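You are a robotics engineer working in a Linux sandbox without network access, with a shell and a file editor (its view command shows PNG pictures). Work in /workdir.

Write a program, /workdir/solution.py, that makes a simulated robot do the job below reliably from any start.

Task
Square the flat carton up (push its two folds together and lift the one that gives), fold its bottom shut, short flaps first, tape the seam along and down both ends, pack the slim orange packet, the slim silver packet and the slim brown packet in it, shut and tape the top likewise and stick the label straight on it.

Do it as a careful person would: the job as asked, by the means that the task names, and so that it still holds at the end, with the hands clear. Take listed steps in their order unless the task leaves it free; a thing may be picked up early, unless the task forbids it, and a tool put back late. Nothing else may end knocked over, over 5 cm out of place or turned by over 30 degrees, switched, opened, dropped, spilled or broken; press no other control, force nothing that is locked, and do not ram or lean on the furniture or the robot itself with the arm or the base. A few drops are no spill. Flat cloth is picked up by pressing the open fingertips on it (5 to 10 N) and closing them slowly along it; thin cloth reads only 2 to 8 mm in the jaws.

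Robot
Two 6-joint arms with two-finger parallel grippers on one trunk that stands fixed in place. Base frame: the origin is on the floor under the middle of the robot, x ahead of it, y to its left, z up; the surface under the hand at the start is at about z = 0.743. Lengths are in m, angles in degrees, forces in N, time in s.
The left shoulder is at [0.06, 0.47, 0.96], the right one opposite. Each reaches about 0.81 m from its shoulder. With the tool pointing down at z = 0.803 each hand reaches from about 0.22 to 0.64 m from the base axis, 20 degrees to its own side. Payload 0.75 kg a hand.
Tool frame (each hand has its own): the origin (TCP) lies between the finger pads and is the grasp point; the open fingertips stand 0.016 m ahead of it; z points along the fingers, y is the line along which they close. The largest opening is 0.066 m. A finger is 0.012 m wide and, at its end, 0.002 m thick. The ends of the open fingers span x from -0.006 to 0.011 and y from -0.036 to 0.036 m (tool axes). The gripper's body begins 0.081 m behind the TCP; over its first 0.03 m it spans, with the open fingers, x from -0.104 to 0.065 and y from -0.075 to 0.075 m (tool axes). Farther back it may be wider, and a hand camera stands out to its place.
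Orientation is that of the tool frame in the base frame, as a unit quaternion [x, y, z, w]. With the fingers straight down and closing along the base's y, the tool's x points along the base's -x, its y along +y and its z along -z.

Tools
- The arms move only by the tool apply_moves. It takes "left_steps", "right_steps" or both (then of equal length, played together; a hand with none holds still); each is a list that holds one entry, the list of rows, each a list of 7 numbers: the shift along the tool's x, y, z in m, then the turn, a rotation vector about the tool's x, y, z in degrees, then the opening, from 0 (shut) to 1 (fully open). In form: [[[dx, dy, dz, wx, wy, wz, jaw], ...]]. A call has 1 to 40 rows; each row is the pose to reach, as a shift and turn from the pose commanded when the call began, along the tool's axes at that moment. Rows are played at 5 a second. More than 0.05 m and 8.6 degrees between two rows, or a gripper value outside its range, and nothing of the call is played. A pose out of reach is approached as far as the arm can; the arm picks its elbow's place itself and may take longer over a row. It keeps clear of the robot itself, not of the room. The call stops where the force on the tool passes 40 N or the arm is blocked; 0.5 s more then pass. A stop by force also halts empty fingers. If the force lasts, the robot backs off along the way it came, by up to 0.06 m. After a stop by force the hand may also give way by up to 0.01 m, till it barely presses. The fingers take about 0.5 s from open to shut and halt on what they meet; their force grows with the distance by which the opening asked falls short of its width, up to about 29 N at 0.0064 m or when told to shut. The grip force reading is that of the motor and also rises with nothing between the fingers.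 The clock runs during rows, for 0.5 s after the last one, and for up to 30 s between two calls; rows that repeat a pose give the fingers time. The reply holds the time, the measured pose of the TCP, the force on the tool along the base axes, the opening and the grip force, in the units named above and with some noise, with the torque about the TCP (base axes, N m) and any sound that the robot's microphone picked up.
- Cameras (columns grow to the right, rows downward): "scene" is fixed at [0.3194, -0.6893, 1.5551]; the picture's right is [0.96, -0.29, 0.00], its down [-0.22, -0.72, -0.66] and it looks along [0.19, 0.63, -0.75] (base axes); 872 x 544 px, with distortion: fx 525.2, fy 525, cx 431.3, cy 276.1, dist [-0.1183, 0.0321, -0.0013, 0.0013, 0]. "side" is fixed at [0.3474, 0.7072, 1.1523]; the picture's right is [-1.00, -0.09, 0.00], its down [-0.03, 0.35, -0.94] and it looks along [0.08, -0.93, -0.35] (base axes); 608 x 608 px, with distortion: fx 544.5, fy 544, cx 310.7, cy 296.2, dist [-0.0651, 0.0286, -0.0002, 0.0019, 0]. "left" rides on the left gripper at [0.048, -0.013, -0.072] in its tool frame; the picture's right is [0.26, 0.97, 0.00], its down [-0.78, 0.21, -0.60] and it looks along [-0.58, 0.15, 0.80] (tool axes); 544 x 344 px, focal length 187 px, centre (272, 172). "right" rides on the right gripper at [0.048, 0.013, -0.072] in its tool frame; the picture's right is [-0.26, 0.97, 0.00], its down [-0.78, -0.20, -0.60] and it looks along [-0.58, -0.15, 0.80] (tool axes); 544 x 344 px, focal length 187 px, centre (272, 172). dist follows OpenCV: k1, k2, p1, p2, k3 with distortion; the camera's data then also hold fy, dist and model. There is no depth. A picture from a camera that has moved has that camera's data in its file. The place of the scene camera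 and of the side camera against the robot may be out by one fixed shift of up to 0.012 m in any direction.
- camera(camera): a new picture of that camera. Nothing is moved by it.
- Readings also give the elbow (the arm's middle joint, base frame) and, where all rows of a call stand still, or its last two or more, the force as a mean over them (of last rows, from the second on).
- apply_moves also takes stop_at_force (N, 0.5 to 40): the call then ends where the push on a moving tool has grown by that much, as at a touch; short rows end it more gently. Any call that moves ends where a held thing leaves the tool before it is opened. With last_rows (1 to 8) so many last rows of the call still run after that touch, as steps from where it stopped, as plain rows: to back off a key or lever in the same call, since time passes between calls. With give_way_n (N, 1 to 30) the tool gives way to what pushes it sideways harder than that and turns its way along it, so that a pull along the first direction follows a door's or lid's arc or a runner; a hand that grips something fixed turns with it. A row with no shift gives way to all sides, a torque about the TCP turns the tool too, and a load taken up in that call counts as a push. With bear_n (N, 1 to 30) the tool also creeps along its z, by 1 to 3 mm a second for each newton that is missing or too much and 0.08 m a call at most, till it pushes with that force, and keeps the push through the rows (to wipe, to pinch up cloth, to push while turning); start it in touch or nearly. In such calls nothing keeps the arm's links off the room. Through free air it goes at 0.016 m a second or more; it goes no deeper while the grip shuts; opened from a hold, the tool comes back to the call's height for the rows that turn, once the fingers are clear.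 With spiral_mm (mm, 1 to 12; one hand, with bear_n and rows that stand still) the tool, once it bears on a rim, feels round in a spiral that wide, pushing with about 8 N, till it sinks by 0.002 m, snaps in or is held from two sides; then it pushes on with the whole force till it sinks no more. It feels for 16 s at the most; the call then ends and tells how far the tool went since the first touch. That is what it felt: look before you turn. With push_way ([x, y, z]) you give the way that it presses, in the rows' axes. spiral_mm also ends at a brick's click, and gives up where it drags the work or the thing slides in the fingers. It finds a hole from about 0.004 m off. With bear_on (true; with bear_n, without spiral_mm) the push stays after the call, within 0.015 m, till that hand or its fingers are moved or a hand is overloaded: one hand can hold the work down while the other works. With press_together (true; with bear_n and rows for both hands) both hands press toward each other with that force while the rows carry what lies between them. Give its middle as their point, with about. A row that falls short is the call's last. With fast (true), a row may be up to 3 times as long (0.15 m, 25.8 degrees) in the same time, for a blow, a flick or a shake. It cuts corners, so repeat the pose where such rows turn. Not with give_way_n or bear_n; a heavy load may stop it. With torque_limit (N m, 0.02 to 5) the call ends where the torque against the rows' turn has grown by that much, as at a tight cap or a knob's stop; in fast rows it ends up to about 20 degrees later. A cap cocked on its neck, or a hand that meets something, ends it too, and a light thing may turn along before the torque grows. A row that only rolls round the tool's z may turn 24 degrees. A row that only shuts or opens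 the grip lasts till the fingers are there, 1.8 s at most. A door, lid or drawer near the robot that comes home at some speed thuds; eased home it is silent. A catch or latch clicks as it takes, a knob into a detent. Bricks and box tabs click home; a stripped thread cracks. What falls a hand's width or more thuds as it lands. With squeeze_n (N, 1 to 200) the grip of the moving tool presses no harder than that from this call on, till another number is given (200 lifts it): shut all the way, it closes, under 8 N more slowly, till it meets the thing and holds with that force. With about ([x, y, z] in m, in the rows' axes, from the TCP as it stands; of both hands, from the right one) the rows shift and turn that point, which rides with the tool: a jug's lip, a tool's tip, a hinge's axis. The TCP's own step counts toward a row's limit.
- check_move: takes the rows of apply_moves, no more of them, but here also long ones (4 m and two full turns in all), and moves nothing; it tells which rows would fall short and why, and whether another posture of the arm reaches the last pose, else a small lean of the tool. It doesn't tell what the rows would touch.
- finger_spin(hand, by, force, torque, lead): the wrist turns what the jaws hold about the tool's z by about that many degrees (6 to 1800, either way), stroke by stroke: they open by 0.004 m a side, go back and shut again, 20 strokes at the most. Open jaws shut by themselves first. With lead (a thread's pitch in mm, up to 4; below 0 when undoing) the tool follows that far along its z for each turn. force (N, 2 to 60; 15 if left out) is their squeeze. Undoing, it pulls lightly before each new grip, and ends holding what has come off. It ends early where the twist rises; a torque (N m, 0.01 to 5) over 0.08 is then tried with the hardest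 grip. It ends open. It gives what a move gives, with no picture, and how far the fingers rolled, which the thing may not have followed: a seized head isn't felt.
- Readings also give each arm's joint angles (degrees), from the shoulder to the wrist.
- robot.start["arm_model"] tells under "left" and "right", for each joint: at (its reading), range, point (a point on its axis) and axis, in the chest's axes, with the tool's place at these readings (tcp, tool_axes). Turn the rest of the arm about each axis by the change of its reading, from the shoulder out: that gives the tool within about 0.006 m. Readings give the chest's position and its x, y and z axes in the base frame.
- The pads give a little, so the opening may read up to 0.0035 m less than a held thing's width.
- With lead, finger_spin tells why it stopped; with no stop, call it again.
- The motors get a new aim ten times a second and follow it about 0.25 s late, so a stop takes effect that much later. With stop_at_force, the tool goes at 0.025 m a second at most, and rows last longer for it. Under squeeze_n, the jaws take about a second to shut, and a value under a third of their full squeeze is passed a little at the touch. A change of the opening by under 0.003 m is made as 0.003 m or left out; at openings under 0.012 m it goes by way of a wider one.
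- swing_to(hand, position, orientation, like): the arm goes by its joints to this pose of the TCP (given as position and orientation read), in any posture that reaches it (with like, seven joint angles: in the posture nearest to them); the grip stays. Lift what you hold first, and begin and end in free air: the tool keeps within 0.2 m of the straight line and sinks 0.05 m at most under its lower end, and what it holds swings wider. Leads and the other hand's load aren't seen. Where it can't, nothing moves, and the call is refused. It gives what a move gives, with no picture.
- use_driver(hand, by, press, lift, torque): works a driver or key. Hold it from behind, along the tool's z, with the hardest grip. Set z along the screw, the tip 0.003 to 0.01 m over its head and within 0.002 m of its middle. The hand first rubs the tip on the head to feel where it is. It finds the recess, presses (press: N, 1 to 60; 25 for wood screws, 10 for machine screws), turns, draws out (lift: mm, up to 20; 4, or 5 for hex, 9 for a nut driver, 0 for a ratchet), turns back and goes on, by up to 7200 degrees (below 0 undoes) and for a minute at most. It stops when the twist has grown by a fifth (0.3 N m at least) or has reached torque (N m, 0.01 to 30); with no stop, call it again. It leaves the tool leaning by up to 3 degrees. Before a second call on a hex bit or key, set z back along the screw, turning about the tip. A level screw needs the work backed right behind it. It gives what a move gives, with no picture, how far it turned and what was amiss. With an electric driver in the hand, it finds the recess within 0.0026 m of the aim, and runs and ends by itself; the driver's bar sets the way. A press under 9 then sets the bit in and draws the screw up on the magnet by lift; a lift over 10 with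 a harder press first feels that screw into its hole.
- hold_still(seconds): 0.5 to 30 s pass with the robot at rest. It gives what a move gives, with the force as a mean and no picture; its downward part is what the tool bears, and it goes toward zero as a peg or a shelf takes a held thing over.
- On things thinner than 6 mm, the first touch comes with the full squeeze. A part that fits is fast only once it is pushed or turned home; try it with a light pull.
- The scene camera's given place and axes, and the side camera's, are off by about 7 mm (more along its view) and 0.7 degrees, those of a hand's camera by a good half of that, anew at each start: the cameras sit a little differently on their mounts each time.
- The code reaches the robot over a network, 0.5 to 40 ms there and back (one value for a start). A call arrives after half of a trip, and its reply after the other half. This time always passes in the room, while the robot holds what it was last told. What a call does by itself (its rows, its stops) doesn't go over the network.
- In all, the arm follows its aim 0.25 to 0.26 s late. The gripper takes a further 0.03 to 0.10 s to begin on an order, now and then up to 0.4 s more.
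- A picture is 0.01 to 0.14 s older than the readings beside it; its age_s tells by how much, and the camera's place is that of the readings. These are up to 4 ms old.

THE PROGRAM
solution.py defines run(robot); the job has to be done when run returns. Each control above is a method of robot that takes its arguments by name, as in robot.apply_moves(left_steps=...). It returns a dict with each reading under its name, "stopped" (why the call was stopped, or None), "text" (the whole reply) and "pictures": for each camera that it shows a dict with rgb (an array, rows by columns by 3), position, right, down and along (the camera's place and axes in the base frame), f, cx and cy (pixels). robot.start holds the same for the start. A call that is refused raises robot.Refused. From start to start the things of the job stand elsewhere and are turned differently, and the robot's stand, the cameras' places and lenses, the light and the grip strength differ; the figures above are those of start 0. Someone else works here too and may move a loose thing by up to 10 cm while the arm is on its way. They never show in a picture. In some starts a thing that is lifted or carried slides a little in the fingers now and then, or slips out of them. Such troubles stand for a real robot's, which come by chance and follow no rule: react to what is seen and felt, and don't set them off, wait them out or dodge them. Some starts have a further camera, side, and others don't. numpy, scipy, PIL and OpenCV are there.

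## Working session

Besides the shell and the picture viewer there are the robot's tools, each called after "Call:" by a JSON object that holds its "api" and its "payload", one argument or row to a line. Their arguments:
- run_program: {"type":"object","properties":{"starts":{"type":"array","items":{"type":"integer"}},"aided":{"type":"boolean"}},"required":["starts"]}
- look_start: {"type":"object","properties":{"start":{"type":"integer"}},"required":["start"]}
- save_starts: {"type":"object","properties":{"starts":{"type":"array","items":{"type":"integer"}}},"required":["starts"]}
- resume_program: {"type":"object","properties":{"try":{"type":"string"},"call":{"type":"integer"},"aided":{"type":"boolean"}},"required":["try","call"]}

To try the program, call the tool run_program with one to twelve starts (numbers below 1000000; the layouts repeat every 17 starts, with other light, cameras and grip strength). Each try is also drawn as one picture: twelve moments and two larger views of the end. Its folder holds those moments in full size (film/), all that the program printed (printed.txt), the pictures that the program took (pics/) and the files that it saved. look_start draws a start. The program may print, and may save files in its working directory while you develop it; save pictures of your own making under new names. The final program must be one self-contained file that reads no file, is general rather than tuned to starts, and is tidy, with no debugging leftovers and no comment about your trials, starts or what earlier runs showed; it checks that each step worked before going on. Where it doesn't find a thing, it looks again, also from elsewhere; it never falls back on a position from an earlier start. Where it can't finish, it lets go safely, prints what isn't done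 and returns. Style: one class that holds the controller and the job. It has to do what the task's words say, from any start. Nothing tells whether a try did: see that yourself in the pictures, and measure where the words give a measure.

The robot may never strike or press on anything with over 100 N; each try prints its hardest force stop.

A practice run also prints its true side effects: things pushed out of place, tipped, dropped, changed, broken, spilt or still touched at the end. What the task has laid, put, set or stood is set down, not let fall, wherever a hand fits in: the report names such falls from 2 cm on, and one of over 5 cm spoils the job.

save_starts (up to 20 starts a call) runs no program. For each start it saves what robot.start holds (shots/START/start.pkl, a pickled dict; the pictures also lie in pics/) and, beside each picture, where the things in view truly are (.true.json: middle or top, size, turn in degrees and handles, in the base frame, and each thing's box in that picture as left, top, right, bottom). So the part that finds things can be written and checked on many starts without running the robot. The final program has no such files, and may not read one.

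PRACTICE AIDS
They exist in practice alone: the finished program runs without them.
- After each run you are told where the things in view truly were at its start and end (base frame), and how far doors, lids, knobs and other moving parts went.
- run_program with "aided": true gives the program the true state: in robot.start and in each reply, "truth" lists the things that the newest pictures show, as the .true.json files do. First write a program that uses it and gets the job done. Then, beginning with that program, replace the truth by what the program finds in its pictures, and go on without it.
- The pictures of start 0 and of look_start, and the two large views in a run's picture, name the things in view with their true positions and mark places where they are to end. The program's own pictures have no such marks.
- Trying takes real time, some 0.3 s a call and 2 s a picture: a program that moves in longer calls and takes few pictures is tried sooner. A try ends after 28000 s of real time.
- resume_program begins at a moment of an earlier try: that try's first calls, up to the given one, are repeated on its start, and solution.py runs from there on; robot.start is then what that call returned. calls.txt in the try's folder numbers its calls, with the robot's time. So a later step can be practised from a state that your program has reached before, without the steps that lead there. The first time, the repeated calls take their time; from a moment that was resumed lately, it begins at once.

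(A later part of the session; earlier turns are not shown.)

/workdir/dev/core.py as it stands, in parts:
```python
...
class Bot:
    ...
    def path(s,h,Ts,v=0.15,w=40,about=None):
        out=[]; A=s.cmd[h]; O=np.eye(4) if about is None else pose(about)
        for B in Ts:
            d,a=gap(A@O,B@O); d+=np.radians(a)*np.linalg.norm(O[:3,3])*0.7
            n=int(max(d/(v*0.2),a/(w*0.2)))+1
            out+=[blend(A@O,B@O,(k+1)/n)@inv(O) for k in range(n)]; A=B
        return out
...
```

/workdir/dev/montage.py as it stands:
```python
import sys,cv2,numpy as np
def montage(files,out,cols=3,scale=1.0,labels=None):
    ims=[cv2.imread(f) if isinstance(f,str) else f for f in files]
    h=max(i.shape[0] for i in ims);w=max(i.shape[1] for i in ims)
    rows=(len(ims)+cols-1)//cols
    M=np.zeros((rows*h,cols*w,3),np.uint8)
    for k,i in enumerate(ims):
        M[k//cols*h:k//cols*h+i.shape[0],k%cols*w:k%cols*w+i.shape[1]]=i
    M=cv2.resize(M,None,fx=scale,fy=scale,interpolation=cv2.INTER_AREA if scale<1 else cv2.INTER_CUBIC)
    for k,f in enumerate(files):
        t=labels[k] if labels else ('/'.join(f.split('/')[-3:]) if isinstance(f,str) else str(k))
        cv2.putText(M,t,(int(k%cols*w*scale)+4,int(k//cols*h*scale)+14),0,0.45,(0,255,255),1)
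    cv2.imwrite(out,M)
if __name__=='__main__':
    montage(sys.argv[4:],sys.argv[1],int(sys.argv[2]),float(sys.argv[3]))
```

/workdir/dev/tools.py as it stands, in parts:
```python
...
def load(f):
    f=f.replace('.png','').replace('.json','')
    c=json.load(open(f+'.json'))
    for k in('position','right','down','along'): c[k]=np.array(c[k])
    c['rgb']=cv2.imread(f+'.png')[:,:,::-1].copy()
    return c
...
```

View /workdir/runs/117_start145/film.png

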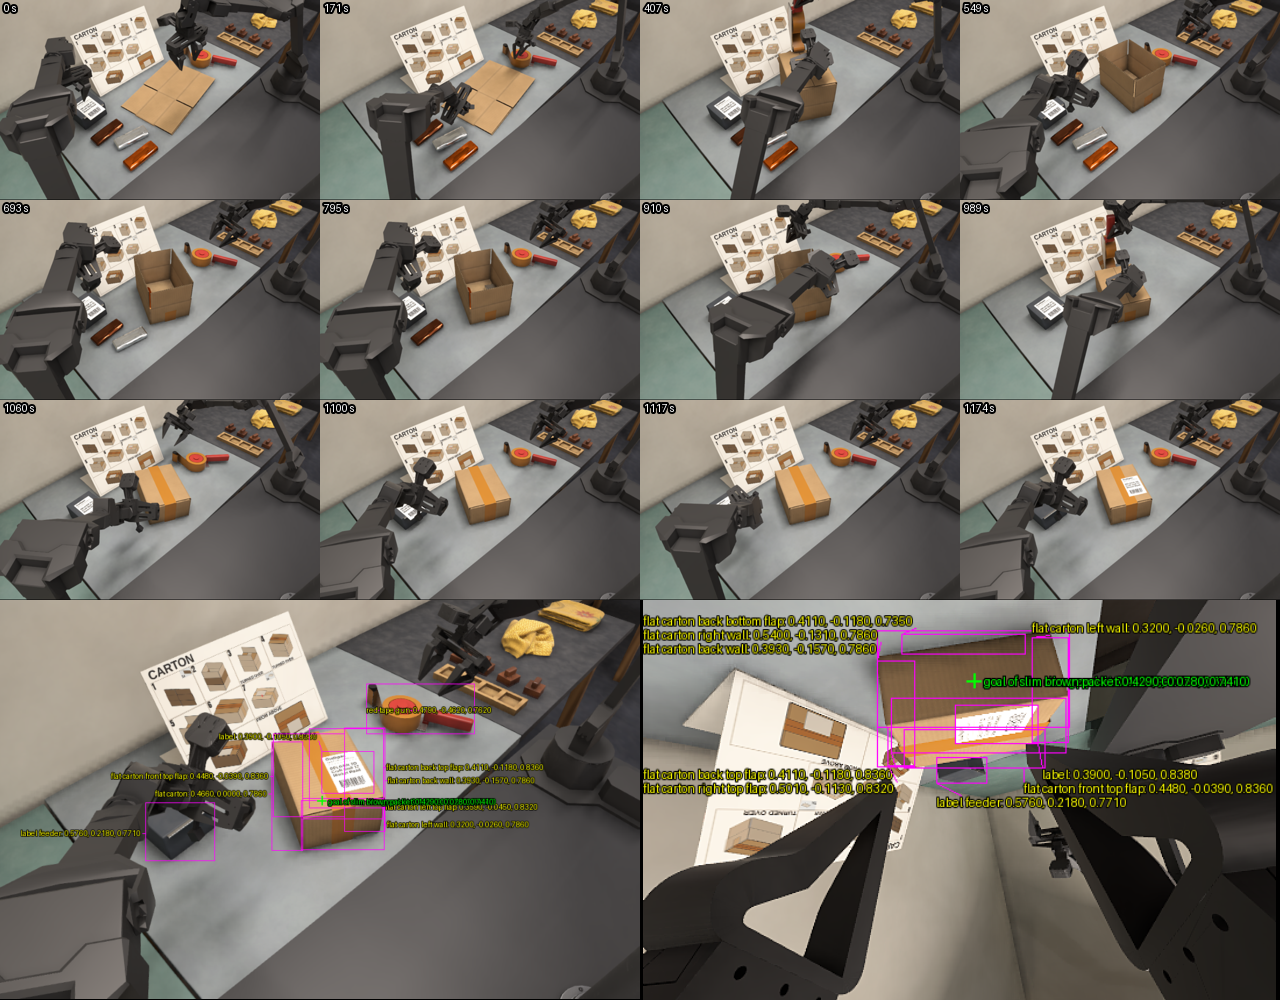

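```bash
cd /workdir; ls runs/117_start145/pics | grep png | tr '\n' ' '; for s in runs/117_*; do echo "== $s"; cat $s/printed.txt; done; ls runs/116_start135
```

```text
000_left.png 000_right.png 000_scene.png 000_side.png 002_scene.png 003_side.png 005_scene.png 006_side.png 012_left.png 015_left.png 019_left.png 023_left.png 027_left.png 031_left.png 036_left.png 040_left.png 043_left.png 047_left.png 053_right.png 056_right.png 060_right.png 063_right.png 067_right.png 070_right.png 074_right.png 078_right.png 082_right.png 085_right.png 089_scene.png 090_side.png 092_scene.png 093_side.png 097_left.png 100_left.png 103_left.png 104_scene.png 109_left.png 110_right.png 111_scene.png 127_left.png 128_right.png 129_scene.png 131_left.png 132_right.png 133_scene.png 148_left.png 149_right.png 150_scene.png 152_left.png 153_right.png 154_scene.png 164_left.png 165_right.png 166_scene.png 169_right.png 172_right.png 175_right.png 176_scene.png 178_right.png 179_scene.png 193_left.png 194_right.png 195_scene.png 197_left.png 198_right.png 199_scene.png 213_left.png 214_right.png 215_scene.png 217_left.png 218_right.png 219_scene.png 234_left.png 235_right.png 236_scene.png 238_right.png 239_scene.png 245_left.png 246_right.png 247_scene.png 251_left.png 252_right.png 253_scene.png 260_left.png 261_right.png 262_scene.png 272_left.png 273_right.png 274_scene.png 295_left.png 296_right.png 297_scene.png 298_left.png 299_right.png 300_scene.png 303_left.png 306_right.png 307_scene.png 311_right.png 314_right.png 317_right.png 318_scene.png 320_right.png 321_scene.png 332_left.png 333_right.png 334_scene.png 335_left.png 336_right.png 337_scene.png 339_left.png 340_right.png 341_scene.png 356_left.png 357_right.png 358_scene.png 359_left.png 360_right.png 361_scene.png 364_left.png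 365_right.png 366_scene.png 368_left.png 369_right.png 370_scene.png 378_left.png 379_right.png 380_scene.png 383_left.png 386_left.png 389_left.png 390_scene.png 393_left.png 399_left.png 405_left.png 406_right.png 407_scene.png 416_left.png 417_right.png 418_scene.png 421_right.png 435_left.png 436_right.png 437_scene.png 440_right.png 443_left.png 444_right.png 445_scene.png 448_left.png 451_left.png 454_left.png 455_scene.png 458_left.png 463_left.png 468_left.png 469_right.png 470_scene.png 481_left.png 482_right.png 483_scene.png 486_right.png 500_left.png 501_right.png 502_scene.png 505_right.png 508_left.png 509_right.png 510_scene.png 513_left.png 516_left.png 519_left.png 520_scene.png 526_left.png 527_right.png 528_scene.png 531_left.png 534_left.png 537_left.png 538_scene.png 541_left.png 548_left.png 553_left.png 554_right.png 555_scene.png 564_left.png 565_right.png 566_scene.png 569_right.png 572_right.png 575_right.png 578_right.png 579_scene.png 581_right.png 582_scene.png 593_left.png 594_right.png 595_scene.png 597_left.png 598_right.png 599_scene.png 612_left.png 613_right.png 614_scene.png 616_left.png 617_right.png 618_scene.png 632_left.png 633_right.png 634_scene.png 636_right.png 637_scene.png 642_left.png 643_right.png 644_scene.png 648_left.png 649_right.png 650_scene.png 657_left.png 658_right.png 659_scene.png 669_left.png 670_right.png 671_scene.png 691_left.png 692_right.png 693_scene.png 694_left.png 695_right.png 696_scene.png 699_left.png 702_right.png 703_scene.png 707_right.png 710_right.png 713_right.png 714_scene.png 716_right.png 717_scene.png 730_left.png 731_right.png 732_scene.png 733_left.png 734_right.png 735_scene.png 738_left.png 741_left.png 744_left.png 745_scene.png 747_left.png 748_scene.png 788_left.png 789_right.png 790_scene.png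 791_left.png 792_right.png 793_scene.png == runs/117_start143
Couldn't pack the orange packet: stopped in row 5 (left hand): the force on the tool changed by as much as was asked; the commanded pose now lies on the row's line, as far along as the tool got
The parcel is finished.
== runs/117_start144
The parcel is finished.
== runs/117_start145
The parcel is finished.
== runs/117_start146
The parcel is finished.
== runs/117_start147
Couldn't open the carton: the carton stays flat
The parcel is finished.
== runs/117_start148
Couldn't shut and tape the bottom: stopped in row 8 (right hand): the held thing left the tool; the commanded pose is now the measured one
The parcel is finished.
== runs/117_start149
Couldn't shut and tape the bottom: the tape has a gap
Couldn't pack the silver packet: stopped in row 6 (left hand): the held thing left the tool; the commanded pose is now the measured one
The parcel is finished.
== runs/117_start150
Couldn't open the carton: no part of the table is known to be within reach of both arms
Couldn't open the carton: no part of the table is known to be within reach of both arms
Couldn't open the carton: no part of the table is known to be within reach of both arms
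Couldn't open the carton: no part of the table is known to be within reach of both arms
Couldn't open the carton: no part of the table is known to be within reach of both arms
Couldn't open the carton: no part of the table is known to be within reach of both arms
Couldn't open the carton: no part of the table is known to be within reach of both arms
Couldn't open the carton: no part of the table is known to be within reach of both arms
Not done: open the carton; square it up; stand it up; shut and tape the bottom; put the tape gun back; turn the box over; pack the orange packet; push it aside; pack the silver packet; push it aside; pack the brown packet; shut and tape the top; put the tape gun back; stick the label on
== runs/117_start151
Couldn't pack the orange packet: the fingers missed the orange packet
The parcel is finished.
== runs/117_start152
Couldn't open the carton: the carton stays flat
The parcel is finished.
== runs/117_start153
The parcel is finished.
== runs/117_start154
Couldn't pack the brown packet: the fingers missed the brown packet
The parcel is finished.
```

```bash
cd /workdir; cat > dev/endviews.py <<'E'
import glob,json,sys,cv2,numpy as np
sys.path.insert(0,'/workdir/dev')
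from montage import montage
def crop(f,centre=(0.43,-0.08,0.79),half=0.27):
    d=json.load(open(f.replace('.png','.json')))
    im=cv2.imread(f)
    p=np.array(centre)-np.array(d['position'])
    z=p@np.array(d['along']);u=d['cx']+d['f']*(p@np.array(d['right']))/z;v=d['cy']+d['f']*(p@np.array(d['down']))/z
    r=d['f']*half/z
    M=np.array([[240/r,0,240-240/r*u],[0,240/r,200-240/r*v]])
    return cv2.warpAffine(im,M,(480,400),flags=cv2.INTER_CUBIC)
if __name__=='__main__':
    ims=[];lab=[]
    for s in sorted(glob.glob('/workdir/runs/%s_*'%sys.argv[1])):
        f=sorted(glob.glob(s+'/pics/*_scene.png'),key=lambda x:int(x.split('/')[-1].split('_')[0]))[-1]
        ims.append(crop(f));lab.append(s[-3:]+' '+f.split('/')[-1])
    montage(ims,'/tmp/end.png',4,1.0,lab)
E
cat runs/117_start145/pics/793_scene.json | head -40; ls py dev/py 2>&1; (./py dev/endviews.py 117 || python3 dev/endviews.py 117)
```

```text
{"position": [-0.0881, 0.4199, 1.5], "right": [-0.6797, -0.7335, 0.0], "down": [-0.5324, 0.4934, -0.6879], "along": [0.5045, -0.4676, -0.7258], "f": 619.4, "cx": 431.3, "cy": 276.1, "fy": 619.3, "dist": [-0.1183, 0.0321, -0.0013, 0.0013, 0], "model": "radial", "age_s": 0.032}ls: cannot access 'py': No such file or directory
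dev/pybash: ./py: No such file or directory
```

View /tmp/end.png

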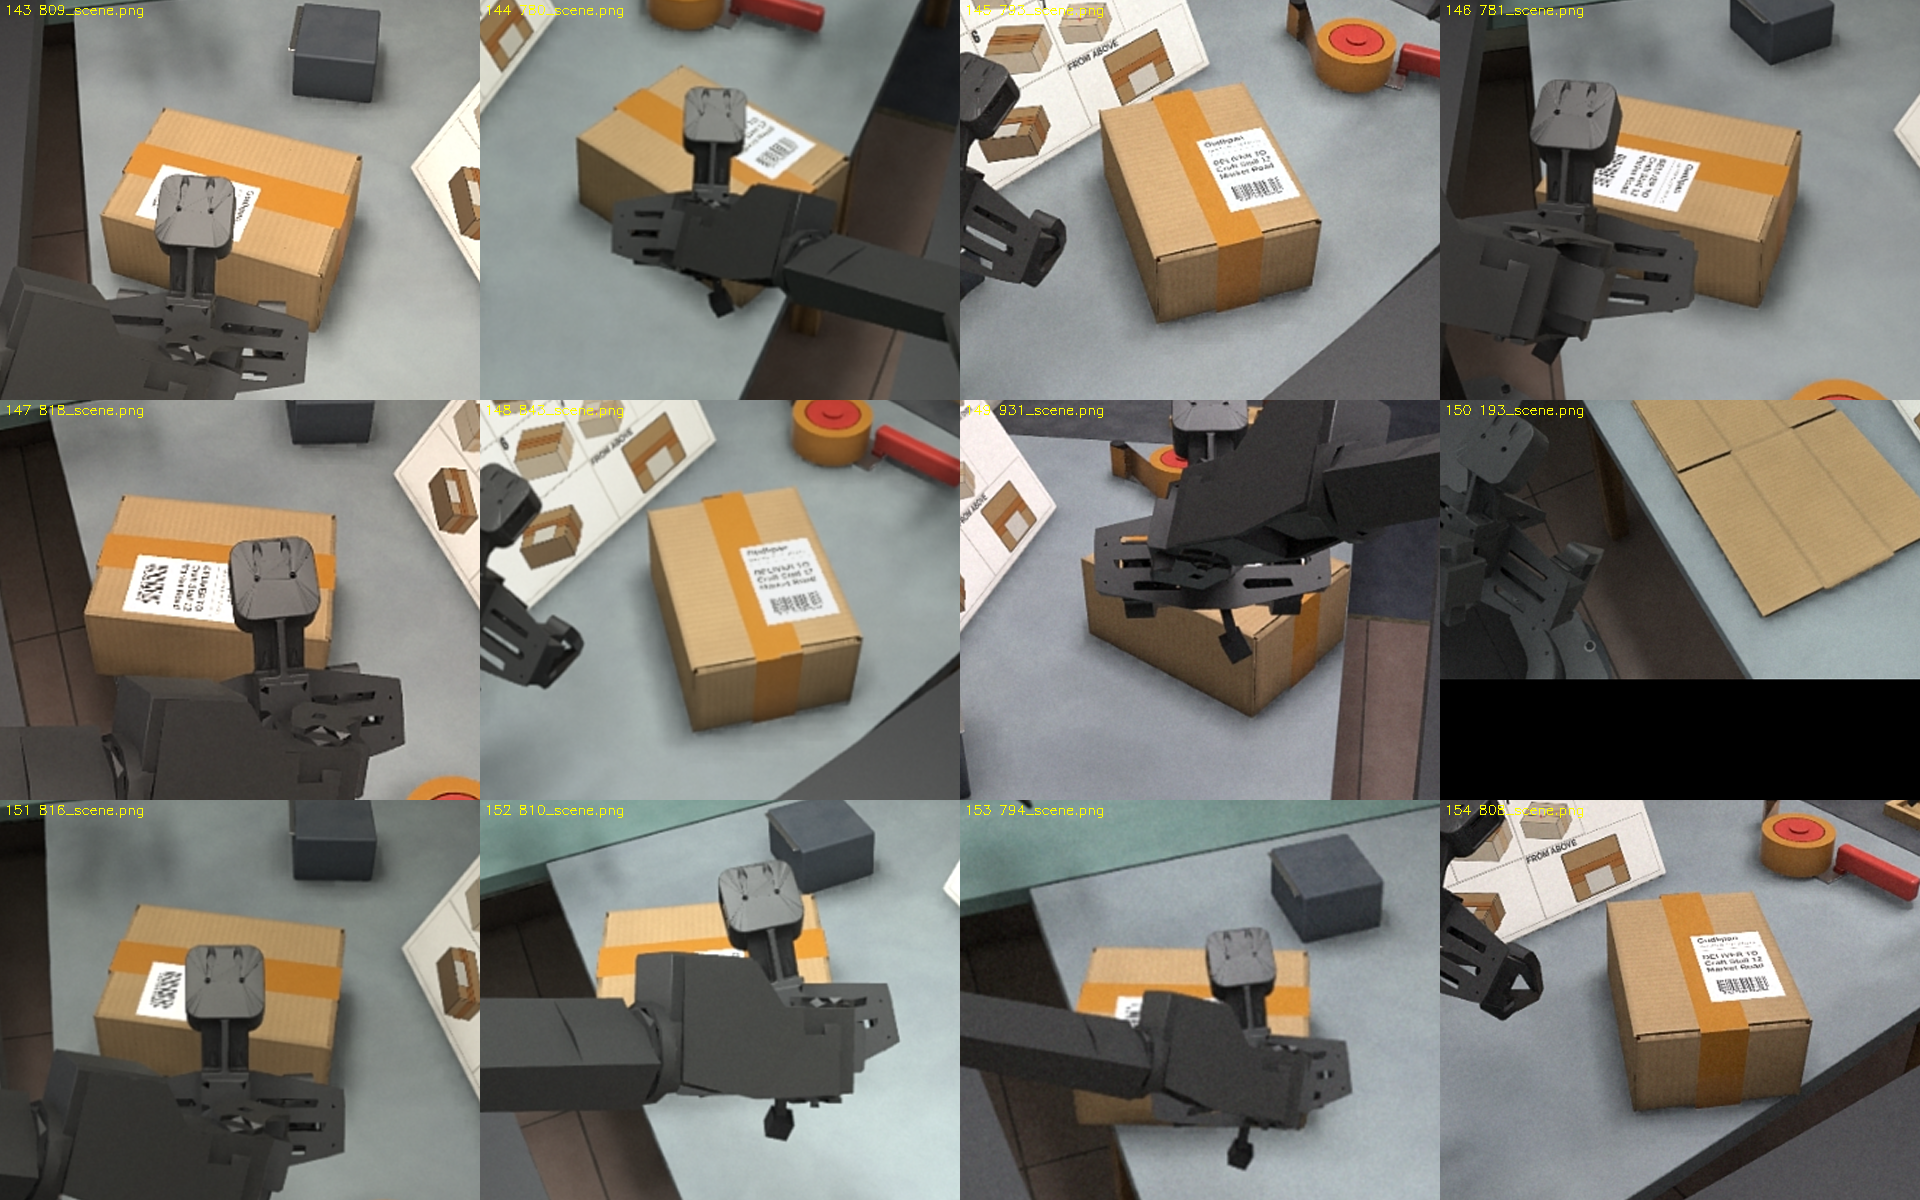

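```bash
cd /workdir; cat > /tmp/v.py <<'E'
import glob,sys
sys.path.insert(0,'/workdir/dev')
from montage import montage
key=lambda x:int(x.split('/')[-1].split('_')[0])
for cam in ('right','left'):
    fs=[sorted(glob.glob(s+'/pics/*_%s.png'%cam),key=key)[-1] for s in sorted(glob.glob('/workdir/runs/117_*')) if not s.endswith('150')]
    montage(fs,'/tmp/end_%s.png'%cam,3,1.0)
E
python3 /tmp/v.py; grep -n "def " solution.py
```

```text
54:def sin(angle):
58:def cos(angle):
62:def unit(vectors):
67:def pose(position=(0, 0, 0), axes=np.eye(3)):
73:def shift(x=0.0, y=0.0, z=0.0):
77:def turn(axis, angle=1.0):
81:def nudge(six):
86:def inverse(frame):
90:def at(frame, points):
94:def aim(z_way, x_way):
101:def rotation_vector(frame):
105:def gap(first, second):
111:def blend(first, second, share):
116:def block(xs, ys, zs):
120:def tip_at(frame, point, axes, finger=0):
127:def arm_chain(hand, joints):
140:def tool_pose(hand, joints):
144:def arm_joints(hand, tool):
161:def arm_balls(hand, joints, opening):
175:def project(view, eye, points):
187:def sample(image, pixels):
192:def outline(corners, eye, spacing=0.008):
208:def filled(mask):
216:def colour_map(view, colour):
239:def likeness(view, eye, shape, frame, shifts, margin):
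250:def edge_matches(view, eye, shape, frame, reach):
279:def misfit(view, eye, frame, matches):
295:def lying_tube(skew):
302:def standing_box(below, flaps_up):
311:def disc(x, y, radius, zs):
339:    def __init__(self, robot):
372:    def call(self, control, **arguments):
378:    def joints(self, hand):
381:    def width(self, hand):
384:    def tool(self, hand):
388:    def tip(self, hand, finger=0):
391:    def goal(self, hand):
394:    def lag(self):
398:    def take_over(self):
405:    def relax(self):
412:    def anchor(self):
420:    def room_at(self, hand, joints):
427:    def solve(self, hand, tool):
435:    def require(self, condition, trouble):
439:    def rehearse(self, step, options, *arguments):
453:    def perform(self, step, options, *arguments):
458:    def order(self, hand, joints):
473:    def play(self, paths, **options):
501:    def move(self, speed=0.1, about=np.zeros(3), wary=False, **tools):
515:    def travel(self, speed=0.2, **tools):
533:    def press(self, **forces):
539:    def settle(self, *hands):
550:    def grip(self, hand, opening, squeeze=200):
555:    def wait(self, seconds):
558:    def rise(self, height, hands=HANDS):
571:    def stand_by(self, point, height, hands=HANDS):
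580:    def lift(self, hand, *tools):
587:    def let_go(self, hand):
593:    def set_down(self, hand):
599:    def recover(self):
617:    def look(self, *names):
620:    def look_from(self, hand, place, point):
622:        def ease(tool):
633:    def view_table(self, hand):
641:    def eye(self, view):
648:    def digest(self, name, picture):
676:    def balance(self, views, flat):
685:    def overlook(self, corners, views, colour):
692:    def search(self, shape, frame, views, xs, ys, yaws, margin=0.012):
703:    def pinpoint(self, shape, frame, views, reach, yaws):
709:    def fit(self, shape, frame, views, spread, reaches=(0.02, 0.01, 0.005)):
719:            def residuals(trial):
727:    def adjust(self, flat, views):
736:        def residuals(trial):
751:    def survey_poses(self, hand, middle):
771:    def park(self, y):
775:    def sight_flat(self):
777:        def sighting(cast):
793:    def survey(self):
815:    def find_lying(self, skews):
832:    def check_lying(self):
838:    def fold_tip(self, x, z, lean, back, finger=0):
842:    def centre_flat(self, leans):
847:        def hands(shares, z):
864:    def clear_fold(self, back):
872:    def open_up(self, back):
876:        def hands(out, *angles, up=0.0):
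882:        def squeeze(newtons):
885:        def span():
910:    def square_up(self, back):
914:        def left(x, z, lean=30):
917:        def hook(x, angle):
920:        def top(angle):
945:    def search_box(self, frame, flaps_up, views, reach, yaw):
950:    def find_box(self):
960:    def stands(self):
969:    def bottom_up(self):
977:    def view_box(self, hands=HANDS):
984:    def ready_box(self):
993:    def turn_over(self, grips):
1001:        def clamp(stages, out, up=0.0):
1025:    def lead_by_flap(self, frames, find, grip):
1034:        def pinch(frame, out):
1046:    def to_spot(self, frame):
1050:    def stand_up(self, grip):
1060:    def place_box(self, grip):
1065:    def top(self):
1069:    def short_tip(self, hand, angle, extra, up=0.0, off=0.002):
1086:    def fold_short_flaps(self, leans):
1088:        def bend(start, end, newtons):
1107:    def seam_tip(self, hand, y, z, roll, lean, finger=0):
1111:    def spread_long_flaps(self):
1113:        def hands(*points):
1123:    def fold_long_flaps(self, extra):
1127:        def tool(hand, angle, radius=None, off=0.003):
1153:    def find_gun(self, views, reach, yaws, shapes):
1166:    def lay_gun(self, frame):
1170:    def measure_hold(self, droop=0.025):
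1182:    def gun_hold(x, roll, lean, spin):
1186:    def grasp_gun(self, x, roll, lean, spin):
1200:    def slide_gun(self, goal, grip):
1209:    def turn_gun_over(self, grip):
1220:    def nudge_gun(self, lean):
1237:    def bring_gun(self, goal):
1259:    def take_gun(self):
1266:    def gun_at(self, x, z, pitch):
1270:    def roll(self, *stations):
1276:    def tape_seam(self, pitch):
1301:    def tape_marks(self, top, views, contrast):
1316:    def is_taped(self):
1327:    def find_packet(self, colour, views, reach, yaws):
1336:    def holds_middle(self, frame):
1346:    def pack(self, colour, side, option):
1351:        def grasp(frame, up, lean=lean):
1382:    def rake(self, lean):
1387:        def tool(x, z):
1395:    def sweep(self, way, grip):
1399:    def floor(self):
1402:    def find_packed(self, colour):
1413:    def shove(self, side, spin):
1418:        def tool(x, y, z=0.012):
1433:    def find_label(self, views, reach):
1442:    def is_labelled(self):
1449:    def dab(self, frame, x, y):
1451:        def tool(z):
1460:    def stick_label(self, grip):
1467:        def pinch(frame, x, z, more=0):
1490:    def get_bearings(self):
1495:    def find_feeder(self):
1498:    def open_carton(self):
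1510:    def square_carton(self):
1516:    def stand_carton(self):
1521:    def seal(self):
1541:    def return_gun(self):
1545:    def right_box(self):
1551:    def pack_packet(self, colour, side):
1569:    def make_room(self, colour, side):
1575:    def label_box(self):
1581:    def steps(self):
1594:    def succeeds(self, name, step, *arguments):
1603:    def achieve(self, *step):
1612:    def work(self):
1619:def run(robot):
```

View /tmp/end_right.png

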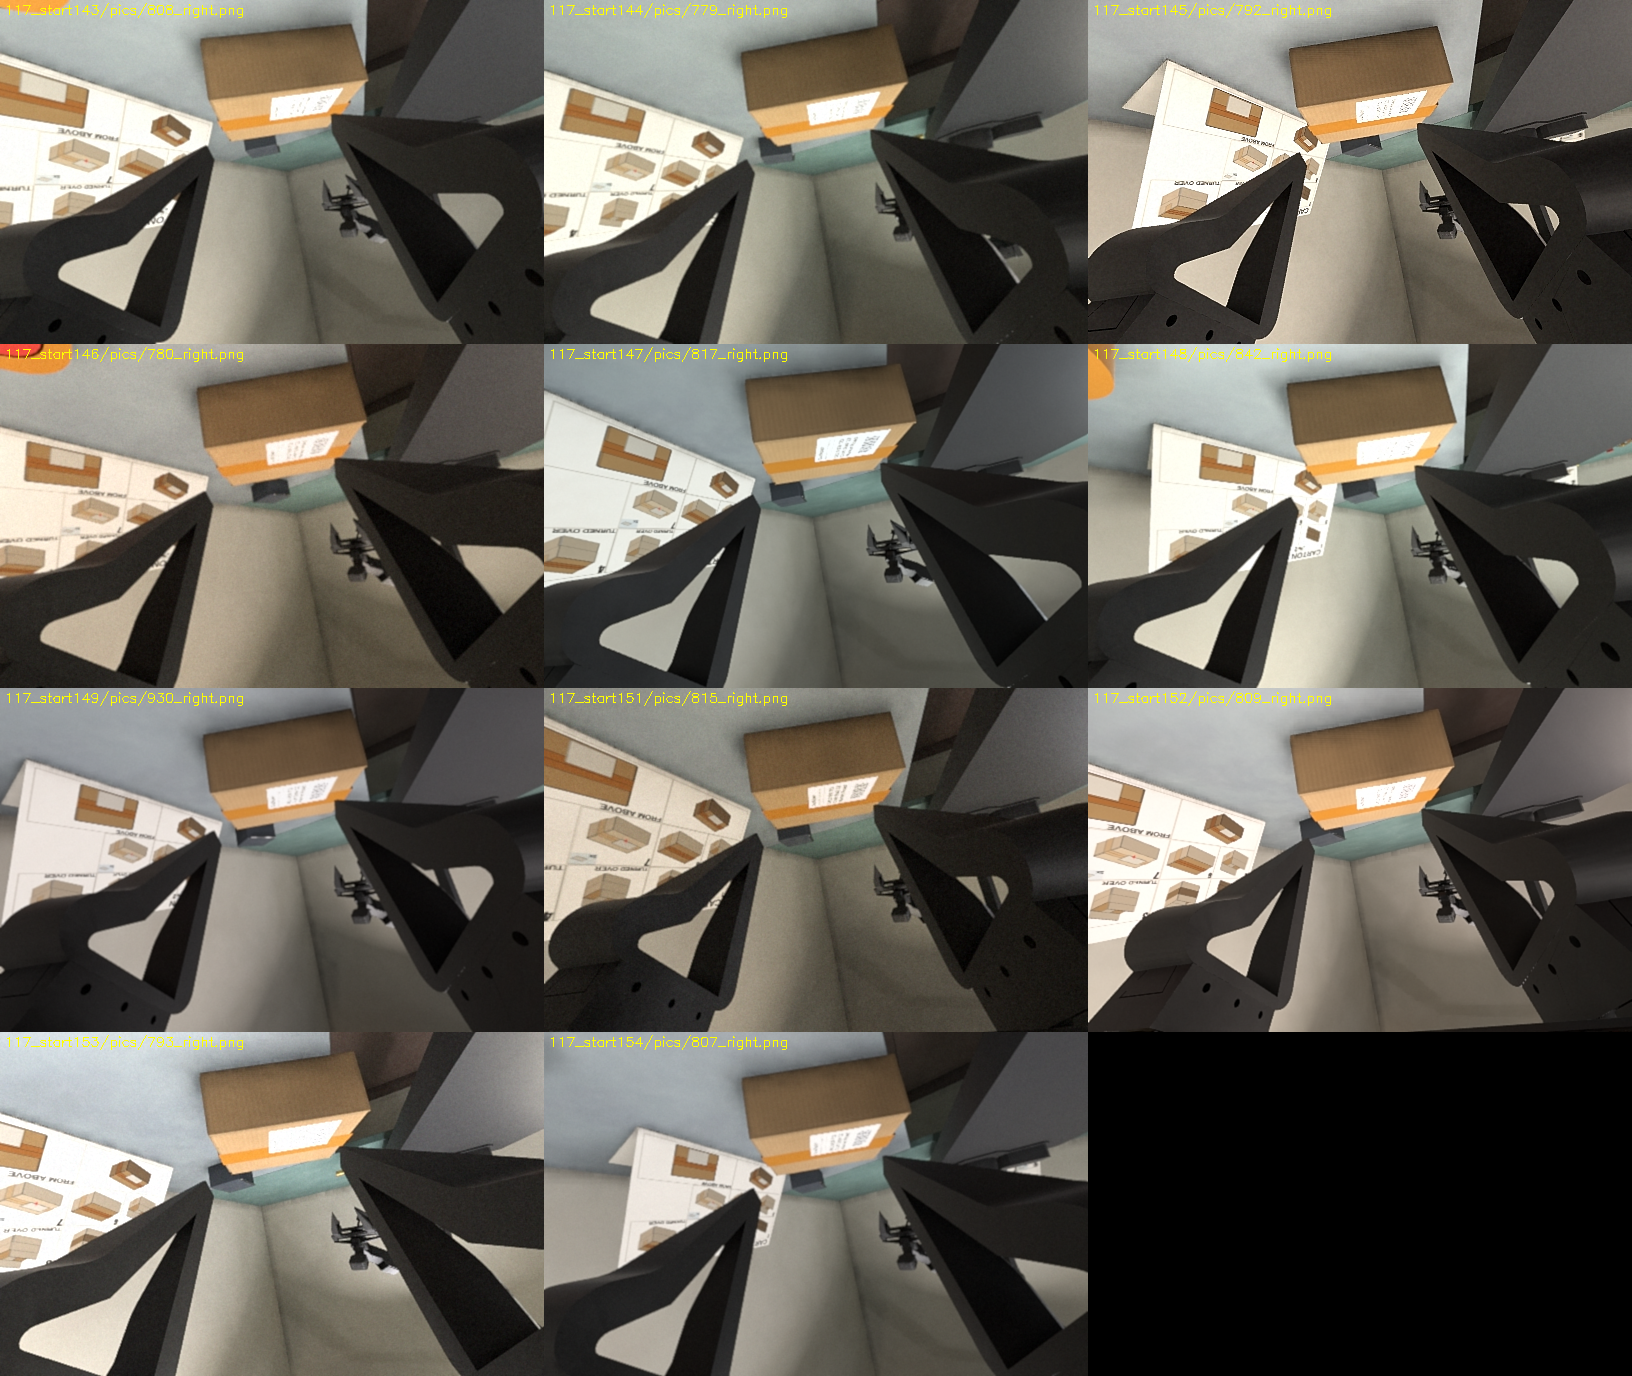

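```bash
cd /workdir; sed -n 1266,1326p solution.py; sed -n 1399,1412p solution.py; sed -n 1521,1620p solution.py
```

```text
    def gun_at(self, x, z, pitch):
        """The tool pose that has the gun's roller at a point in the seam's plane."""
        return self.top() @ pose((x, 0, z), aim(-Y, (cos(pitch), 0, -sin(pitch)))) @ pose(-ROLLER) @ self.hold

    def roll(self, *stations):
        """Lead the roller through stations: x, z, the gun's pitch, and the push along x and z."""
        for x, z, pitch, ahead, up in stations:
            self.push["right"] = (3 + up) * Z + ahead * self.box[:3, 0]
            self.move(speed=0.08, about=at(inverse(self.hold), ROLLER), right=[self.gun_at(x, z, pitch)] * 3)

    def tape_seam(self, pitch):
        """Run one strip up the far wall, along the seam and down the near wall, and cut it."""
        low = pitch["right"]
        self.travel(right=shift(-0.03, -0.17, 0.02) @ self.gun_at(0.17, 0, 80))
        self.move(right=shift(y=-0.09) @ self.gun_at(0.17, 0, 80))
        self.roll((0.16, -0.055, 80, 0, 0))
        self.measure_hold()
        self.roll((0.135, -0.055, 80, 0, 0), (0.113, -0.055, 80, -6, 0), (0.115, -0.008, 80, -6, 0),
                  (0.128, -0.002, 80, 0, 0), (0.13, 0.018, 80, 0, 1), (0.112, 0.02, 80, 0, 0))
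        self.measure_hold(0.15)
        self.roll((0.115, 0.014, 80, 0, -6), (0.06, 0.014, 80, 0, -6))
        self.push["left"] = 0 * Z
        self.move(left=[self.seam_tip("left", 0.035, 0.02, 0, 35, 1)] * 4)
        self.jaw["left"] = 0.0
        self.move(left=self.seam_tip("left", 0.065, 0.02, 32, 22))
        self.push["left"] = -10 * Z
        self.move(left=[self.seam_tip("left", 0.065, 0.002, 32, 22)] * 4)
        self.roll((-0.1, 0.014, 50, 0, -7), (-0.12, 0.014, 45, 0, -7), (-0.13, 0.016, 30, 0, 0),
                  (-0.143, 0.01, low + 3, 0, 0))
        self.measure_hold(0.15)
        self.roll((-0.142, -0.006, low, 0, 0), (-0.133, -0.006, low, 4, 0),
                  *((-0.127, z, low, 7, 0) for z in (-0.006, -0.02, -0.04)))
        self.roll(*((-0.118, -0.025, tilt, 7, 0) for tilt in (32, 42, 52)), (-0.23, -0.02, 50, 0, 0))
        self.travel(right=shift(0, -0.16, 0.08) @ self.goal("right"))

    def tape_marks(self, top, views, contrast):
        """For points up the near wall, along the seam and down the far wall: whether a view shows tape there."""
        depths = np.arange(-0.042, -0.002, 0.006)
        marks = []
        for points, normal in ((block((-HALF_LENGTH,), (0,), depths), -X),
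                               (block(np.linspace(-0.114, 0.114, 39), (0,), (0.002,)), Z),
                               (block((HALF_LENGTH,), (0,), depths[::-1]), X)):
            marks.append(np.zeros(len(points), bool))
            for view, side in itertools.product(views, (-Y, Y)):
                eye, rows = self.eye(view), at(top, [points + 0.01 * side, points + 0.042 * side])
                on, beside = sample(view["tint"], project(view, eye, rows)).sum(axis=2)
                facing = unit(at(inverse(top), eye[:3, 3]) - points) @ normal > 0.2
                marks[-1] |= facing & (beside > 0.4) & (on > beside + contrast)
        return np.hstack(marks)

    def is_taped(self):
        """Look at the seam from its sides and from beyond both its ends; gives whether the tape has no gap."""
        self.view_box()
        views, top = self.look(*HANDS, "scene"), self.top()
        for hand, side in SIDE.items():
            views += self.look_from(hand, at(top, (-side * 0.195, side * 0.11, 0.08)), at(top, (-side * 0.1, 0, -0.02)))
        marks = self.tape_marks(top, views + self.look("scene"), 0.08)
        return np.all(marks[:-1] | marks[1:])

    # ------------------------------------------------------------ the packets

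    def floor(self):
        return self.box @ shift(z=0.0075 - TAPED)

    def find_packed(self, colour):
        """Look into the box; gives whether the packet is in it."""
        self.view_box()
        views = self.look_from("right", at(self.box, (-0.01, -0.02, 0.17)), self.floor()[:3, 3])
        self.packet, score = self.pinpoint([(PACKET, "orange")], self.floor(), views, 0.066, range(-90, 90, 9))
        if colour != "orange":
            shade = "pale" if colour == "silver" else colour
            self.overlook(at(self.packet, PACKET), views, shade)
            self.packet, score = self.pinpoint([(PACKET, shade)], self.floor(), views, 0.066, range(-90, 90, 9))
        return score > 0.38

    def seal(self):
        """Shut the upper flaps, short ones first, and tape the seam."""
        if self.tries and not self.flaps_up and self.is_taped():
            return
        self.bring_gun(self.gun_ready)
        self.ready_box()
        if self.tries and self.flaps_up == 4:
            self.spread_long_flaps()
            self.ready_box()
        if self.flaps_up:
            self.perform(self.fold_short_flaps, (0, 5, 10, -5, 15))
            self.ready_box()
        self.perform(self.fold_long_flaps, (0, 10, -10, 20))
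        self.view_box(["right"])
        self.take_gun()
        self.perform(self.tape_seam, (12, 16, 20, 24))
        self.set_down("right")
        self.press(left=0 * Z)
        self.require(self.is_taped(), "the tape has a gap")

    def return_gun(self):
        self.rise(0.3)
        self.bring_gun(self.gun_home)

    def right_box(self):
        if self.bottom_up():
            self.perform(self.turn_over, TURNING_GRIPS)
            self.require(not self.bottom_up(), "the box is still upside down")
        self.spot = pose((self.spot[0, 3], -0.078, self.table), turn(Z, -25))

    def pack_packet(self, colour, side):
        if self.tries and self.find_packed(colour):
            return
        for may_clear in (True, True, True, False):
            self.ready_box()
            self.packet = shift(0.42, 0.22, self.table)
            self.find_packet(colour, self.view_table("left"), 0.26, range(-90, 90, 9))
            room = self.rehearse(self.pack, PACKET_GRIPS, colour, side)[1] if may_clear else 1
            across = at(inverse(self.box), self.packet[:3, 3])[1]
            if room < 0 and across < 0.18:
                self.perform(self.sweep, FLAP_GRIPS, min(0.2 - across, 0.09))
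            elif room <= 0.5 and gap(self.packet, self.label)[0] < 0.18 or room < -0.2 and self.packet[0, 3] > 0.4:
                self.perform(self.rake, (25, 35, 15))
            else:
                break
        self.perform(self.pack, PACKET_GRIPS, colour, side)
        self.require(self.find_packed(colour), f"the {colour} packet isn't in the box")

    def make_room(self, colour, side):
        self.require(not self.tries or self.find_packed(colour), f"the {colour} packet isn't in sight")
        self.perform(self.shove, (0, 180), side)
        self.require(self.find_packed(colour) and side * at(inverse(self.box), self.packet[:3, 3])[1] > 0.048,
                     f"the {colour} packet doesn't lie along the wall")

    def label_box(self):
        if not self.is_labelled():
            self.find_feeder()
            self.perform(self.stick_label, LABEL_GRIPS)
            self.require(self.is_labelled(), "the label isn't straight on the box")

    def steps(self):
        return [("find the carton", self.get_bearings), ("find the label", self.find_feeder),
                ("open the carton", self.open_carton), ("square it up", self.square_carton),
                ("stand it up", self.stand_carton), ("shut and tape the bottom", self.seal),
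                ("put the tape gun back", self.return_gun), ("turn the box over", self.right_box),
                ("pack the orange packet", self.pack_packet, "orange", 1),
                ("push it aside", self.make_room, "orange", 1),
                ("pack the silver packet", self.pack_packet, "silver", -1),
                ("push it aside", self.make_room, "silver", -1),
                ("pack the brown packet", self.pack_packet, "brown", 0),
                ("shut and tape the top", self.seal), ("put the tape gun back", self.return_gun),
                ("stick the label on", self.label_box)]

    def succeeds(self, name, step, *arguments):
        try:
            step(*arguments)
        except (RuntimeError, self.robot.Refused) as trouble:
            self.trouble = str(trouble)
            print(f"Couldn't {name}: {trouble}")
            return False
        return True

    def achieve(self, *step):
        """Try a step, and again after each mishap; gives whether it was done in the end."""
        self.trouble = ""
        for self.tries in range(8):
            if self.succeeds(*step):
                return True
            any(self.succeeds("draw back", self.recover) for _ in range(3))
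        return False

    def work(self):
        steps = self.steps()
        while steps and self.achieve(*steps[0]):
            steps.pop(0)
        print("Not done: " + "; ".join(step[0] for step in steps) if steps else "The parcel is finished.")


def run(robot):
    CartonPacker(robot).work()
```

```bash
cd /workdir; cat > /tmp/v2.py <<'E'
import glob,sys,json,numpy as np
key=lambda x:int(x.split('/')[-1].split('_')[0])
for f in sorted(glob.glob('/workdir/runs/117_start145/pics/*_right.json')+glob.glob('/workdir/runs/117_start145/pics/*_left.json'),key=key):
    k=key(f)
    if 290<k<312 or 415<k<442 or 560<k<580 or 688<k<705:
        d=json.load(open(f));print(f.split('/')[-1],np.round(d['position'],2),np.round(d['along'],2))
E
python3 /tmp/v2.py
```

```text
295_left.json [0.33 0.25 1.08] [ 0.43 -0.9  -0.11]
296_right.json [ 0.33 -0.43  1.07] [ 0.43  0.89 -0.14]
298_left.json [0.33 0.25 1.08] [ 0.43 -0.9  -0.11]
299_right.json [ 0.33 -0.43  1.07] [ 0.42  0.9  -0.13]
303_left.json [0.26 0.16 1.02] [ 0.61 -0.78 -0.14]
306_right.json [ 0.57 -0.37  1.01] [-0.24  0.97 -0.03]
311_right.json [ 0.43 -0.3   1.12] [-0.38  0.09 -0.92]
416_left.json [0.33 0.26 1.  ] [ 0.47 -0.88 -0.12]
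417_right.json [ 0.33 -0.42  0.99] [ 0.46  0.88 -0.14]
421_right.json [ 0.45 -0.09  1.04] [-0.45  0.05 -0.89]
435_left.json [0.33 0.26 0.99] [ 0.47 -0.88 -0.11]
436_right.json [ 0.33 -0.42  0.99] [ 0.45  0.88 -0.15]
440_right.json [ 0.45 -0.09  1.04] [-0.45  0.05 -0.89]
564_left.json [0.33 0.26 1.  ] [ 0.47 -0.88 -0.12]
565_right.json [ 0.33 -0.42  0.99] [ 0.46  0.88 -0.14]
569_right.json [ 0.45 -0.09  1.04] [-0.46  0.04 -0.89]
572_right.json [ 0.43 -0.32  1.12] [-0.3   0.25 -0.92]
575_right.json [ 0.35 -0.53  1.11] [ 0.22  0.46 -0.86]
578_right.json [ 0.45 -0.49  1.11] [ 0.14  0.45 -0.88]
691_left.json [0.33 0.27 1.  ] [ 0.47 -0.88 -0.11]
692_right.json [ 0.33 -0.42  0.99] [ 0.46  0.88 -0.14]
694_left.json [0.33 0.27 1.  ] [ 0.47 -0.88 -0.11]
695_right.json [ 0.33 -0.42  0.99] [ 0.46  0.88 -0.14]
699_left.json [0.26 0.18 0.94] [ 0.64 -0.75 -0.15]
702_right.json [ 0.61 -0.34  0.93] [-0.43  0.9  -0.08]
```

```bash
cd /workdir; cat > dev/verify.py <<'E'
import glob,sys,json,numpy as np,cv2
sys.path.insert(0,'/workdir/dev')
from montage import montage
key=lambda x:int(x.split('/')[-1].split('_')[0])
run=sys.argv[1]
inbox=[];ends={'bot':[], 'top':[]};lab={'bot':[], 'top':[]}
for s in sorted(glob.glob('/workdir/runs/%s_*'%run)):
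    R=[(f,json.load(open(f))) for f in sorted(glob.glob(s+'/pics/*_right.json'),key=key)]
    L=sorted(glob.glob(s+'/pics/*_left.png'),key=key)
    S=sorted(glob.glob(s+'/pics/*_scene.png'),key=key)
    c=[f for f,d in R if d['along'][2]<-0.75 and d['position'][1]>-0.2 and d['position'][2]<1.09 and key(f)>380]
    if not c: continue
    inbox.append(c[-1].replace('.json','.png'))
    e=[(f,d) for f,d in R if d['along'][2]>-0.35 and d['position'][0]>0.5 and d['along'][0]<0 and key(f)>250]
    print(s[-3:],[(key(f),round(d['position'][2],2)) for f,d in e])
    for name,grp in (('bot',[f for f,d in e if key(f)<key(c[0])]),('top',[f for f,d in e if key(f)>key(c[-1])])):
        if not grp: continue
        f=grp[-1].replace('.json','.png');l=[x for x in L if key(x)<key(f)][-1]
        for g in (l,f):
            im=cv2.imread(g)[0:230,90:470][::-1,::-1]
            ends[name].append(np.ascontiguousarray(im));lab[name].append(s[-3:]+' '+g.split('/')[-1])
montage(inbox,'/tmp/inbox.png',3,1.0)
for n in ends: montage(ends[n],'/tmp/%s.png'%n,4,1.2,lab[n])
E
python3 dev/verify.py 117
```

```text
143 [(308, 1.01), (718, 0.93)]
144 [(306, 1.02), (689, 0.94)]
145 [(306, 1.01), (702, 0.93)]
146 [(302, 1.02), (689, 0.94)]
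147 [(342, 1.03), (727, 0.95)]
148 [(262, 1.01), (379, 1.02), (753, 0.93)]
149 [(306, 1.02), (328, 1.02), (433, 1.02), (843, 0.94)]
151 [(306, 1.01), (722, 0.93)]
152 [(342, 1.01), (718, 0.93)]
153 [(307, 1.0), (703, 0.93)]
154 [(301, 1.01), (718, 0.93)]
```

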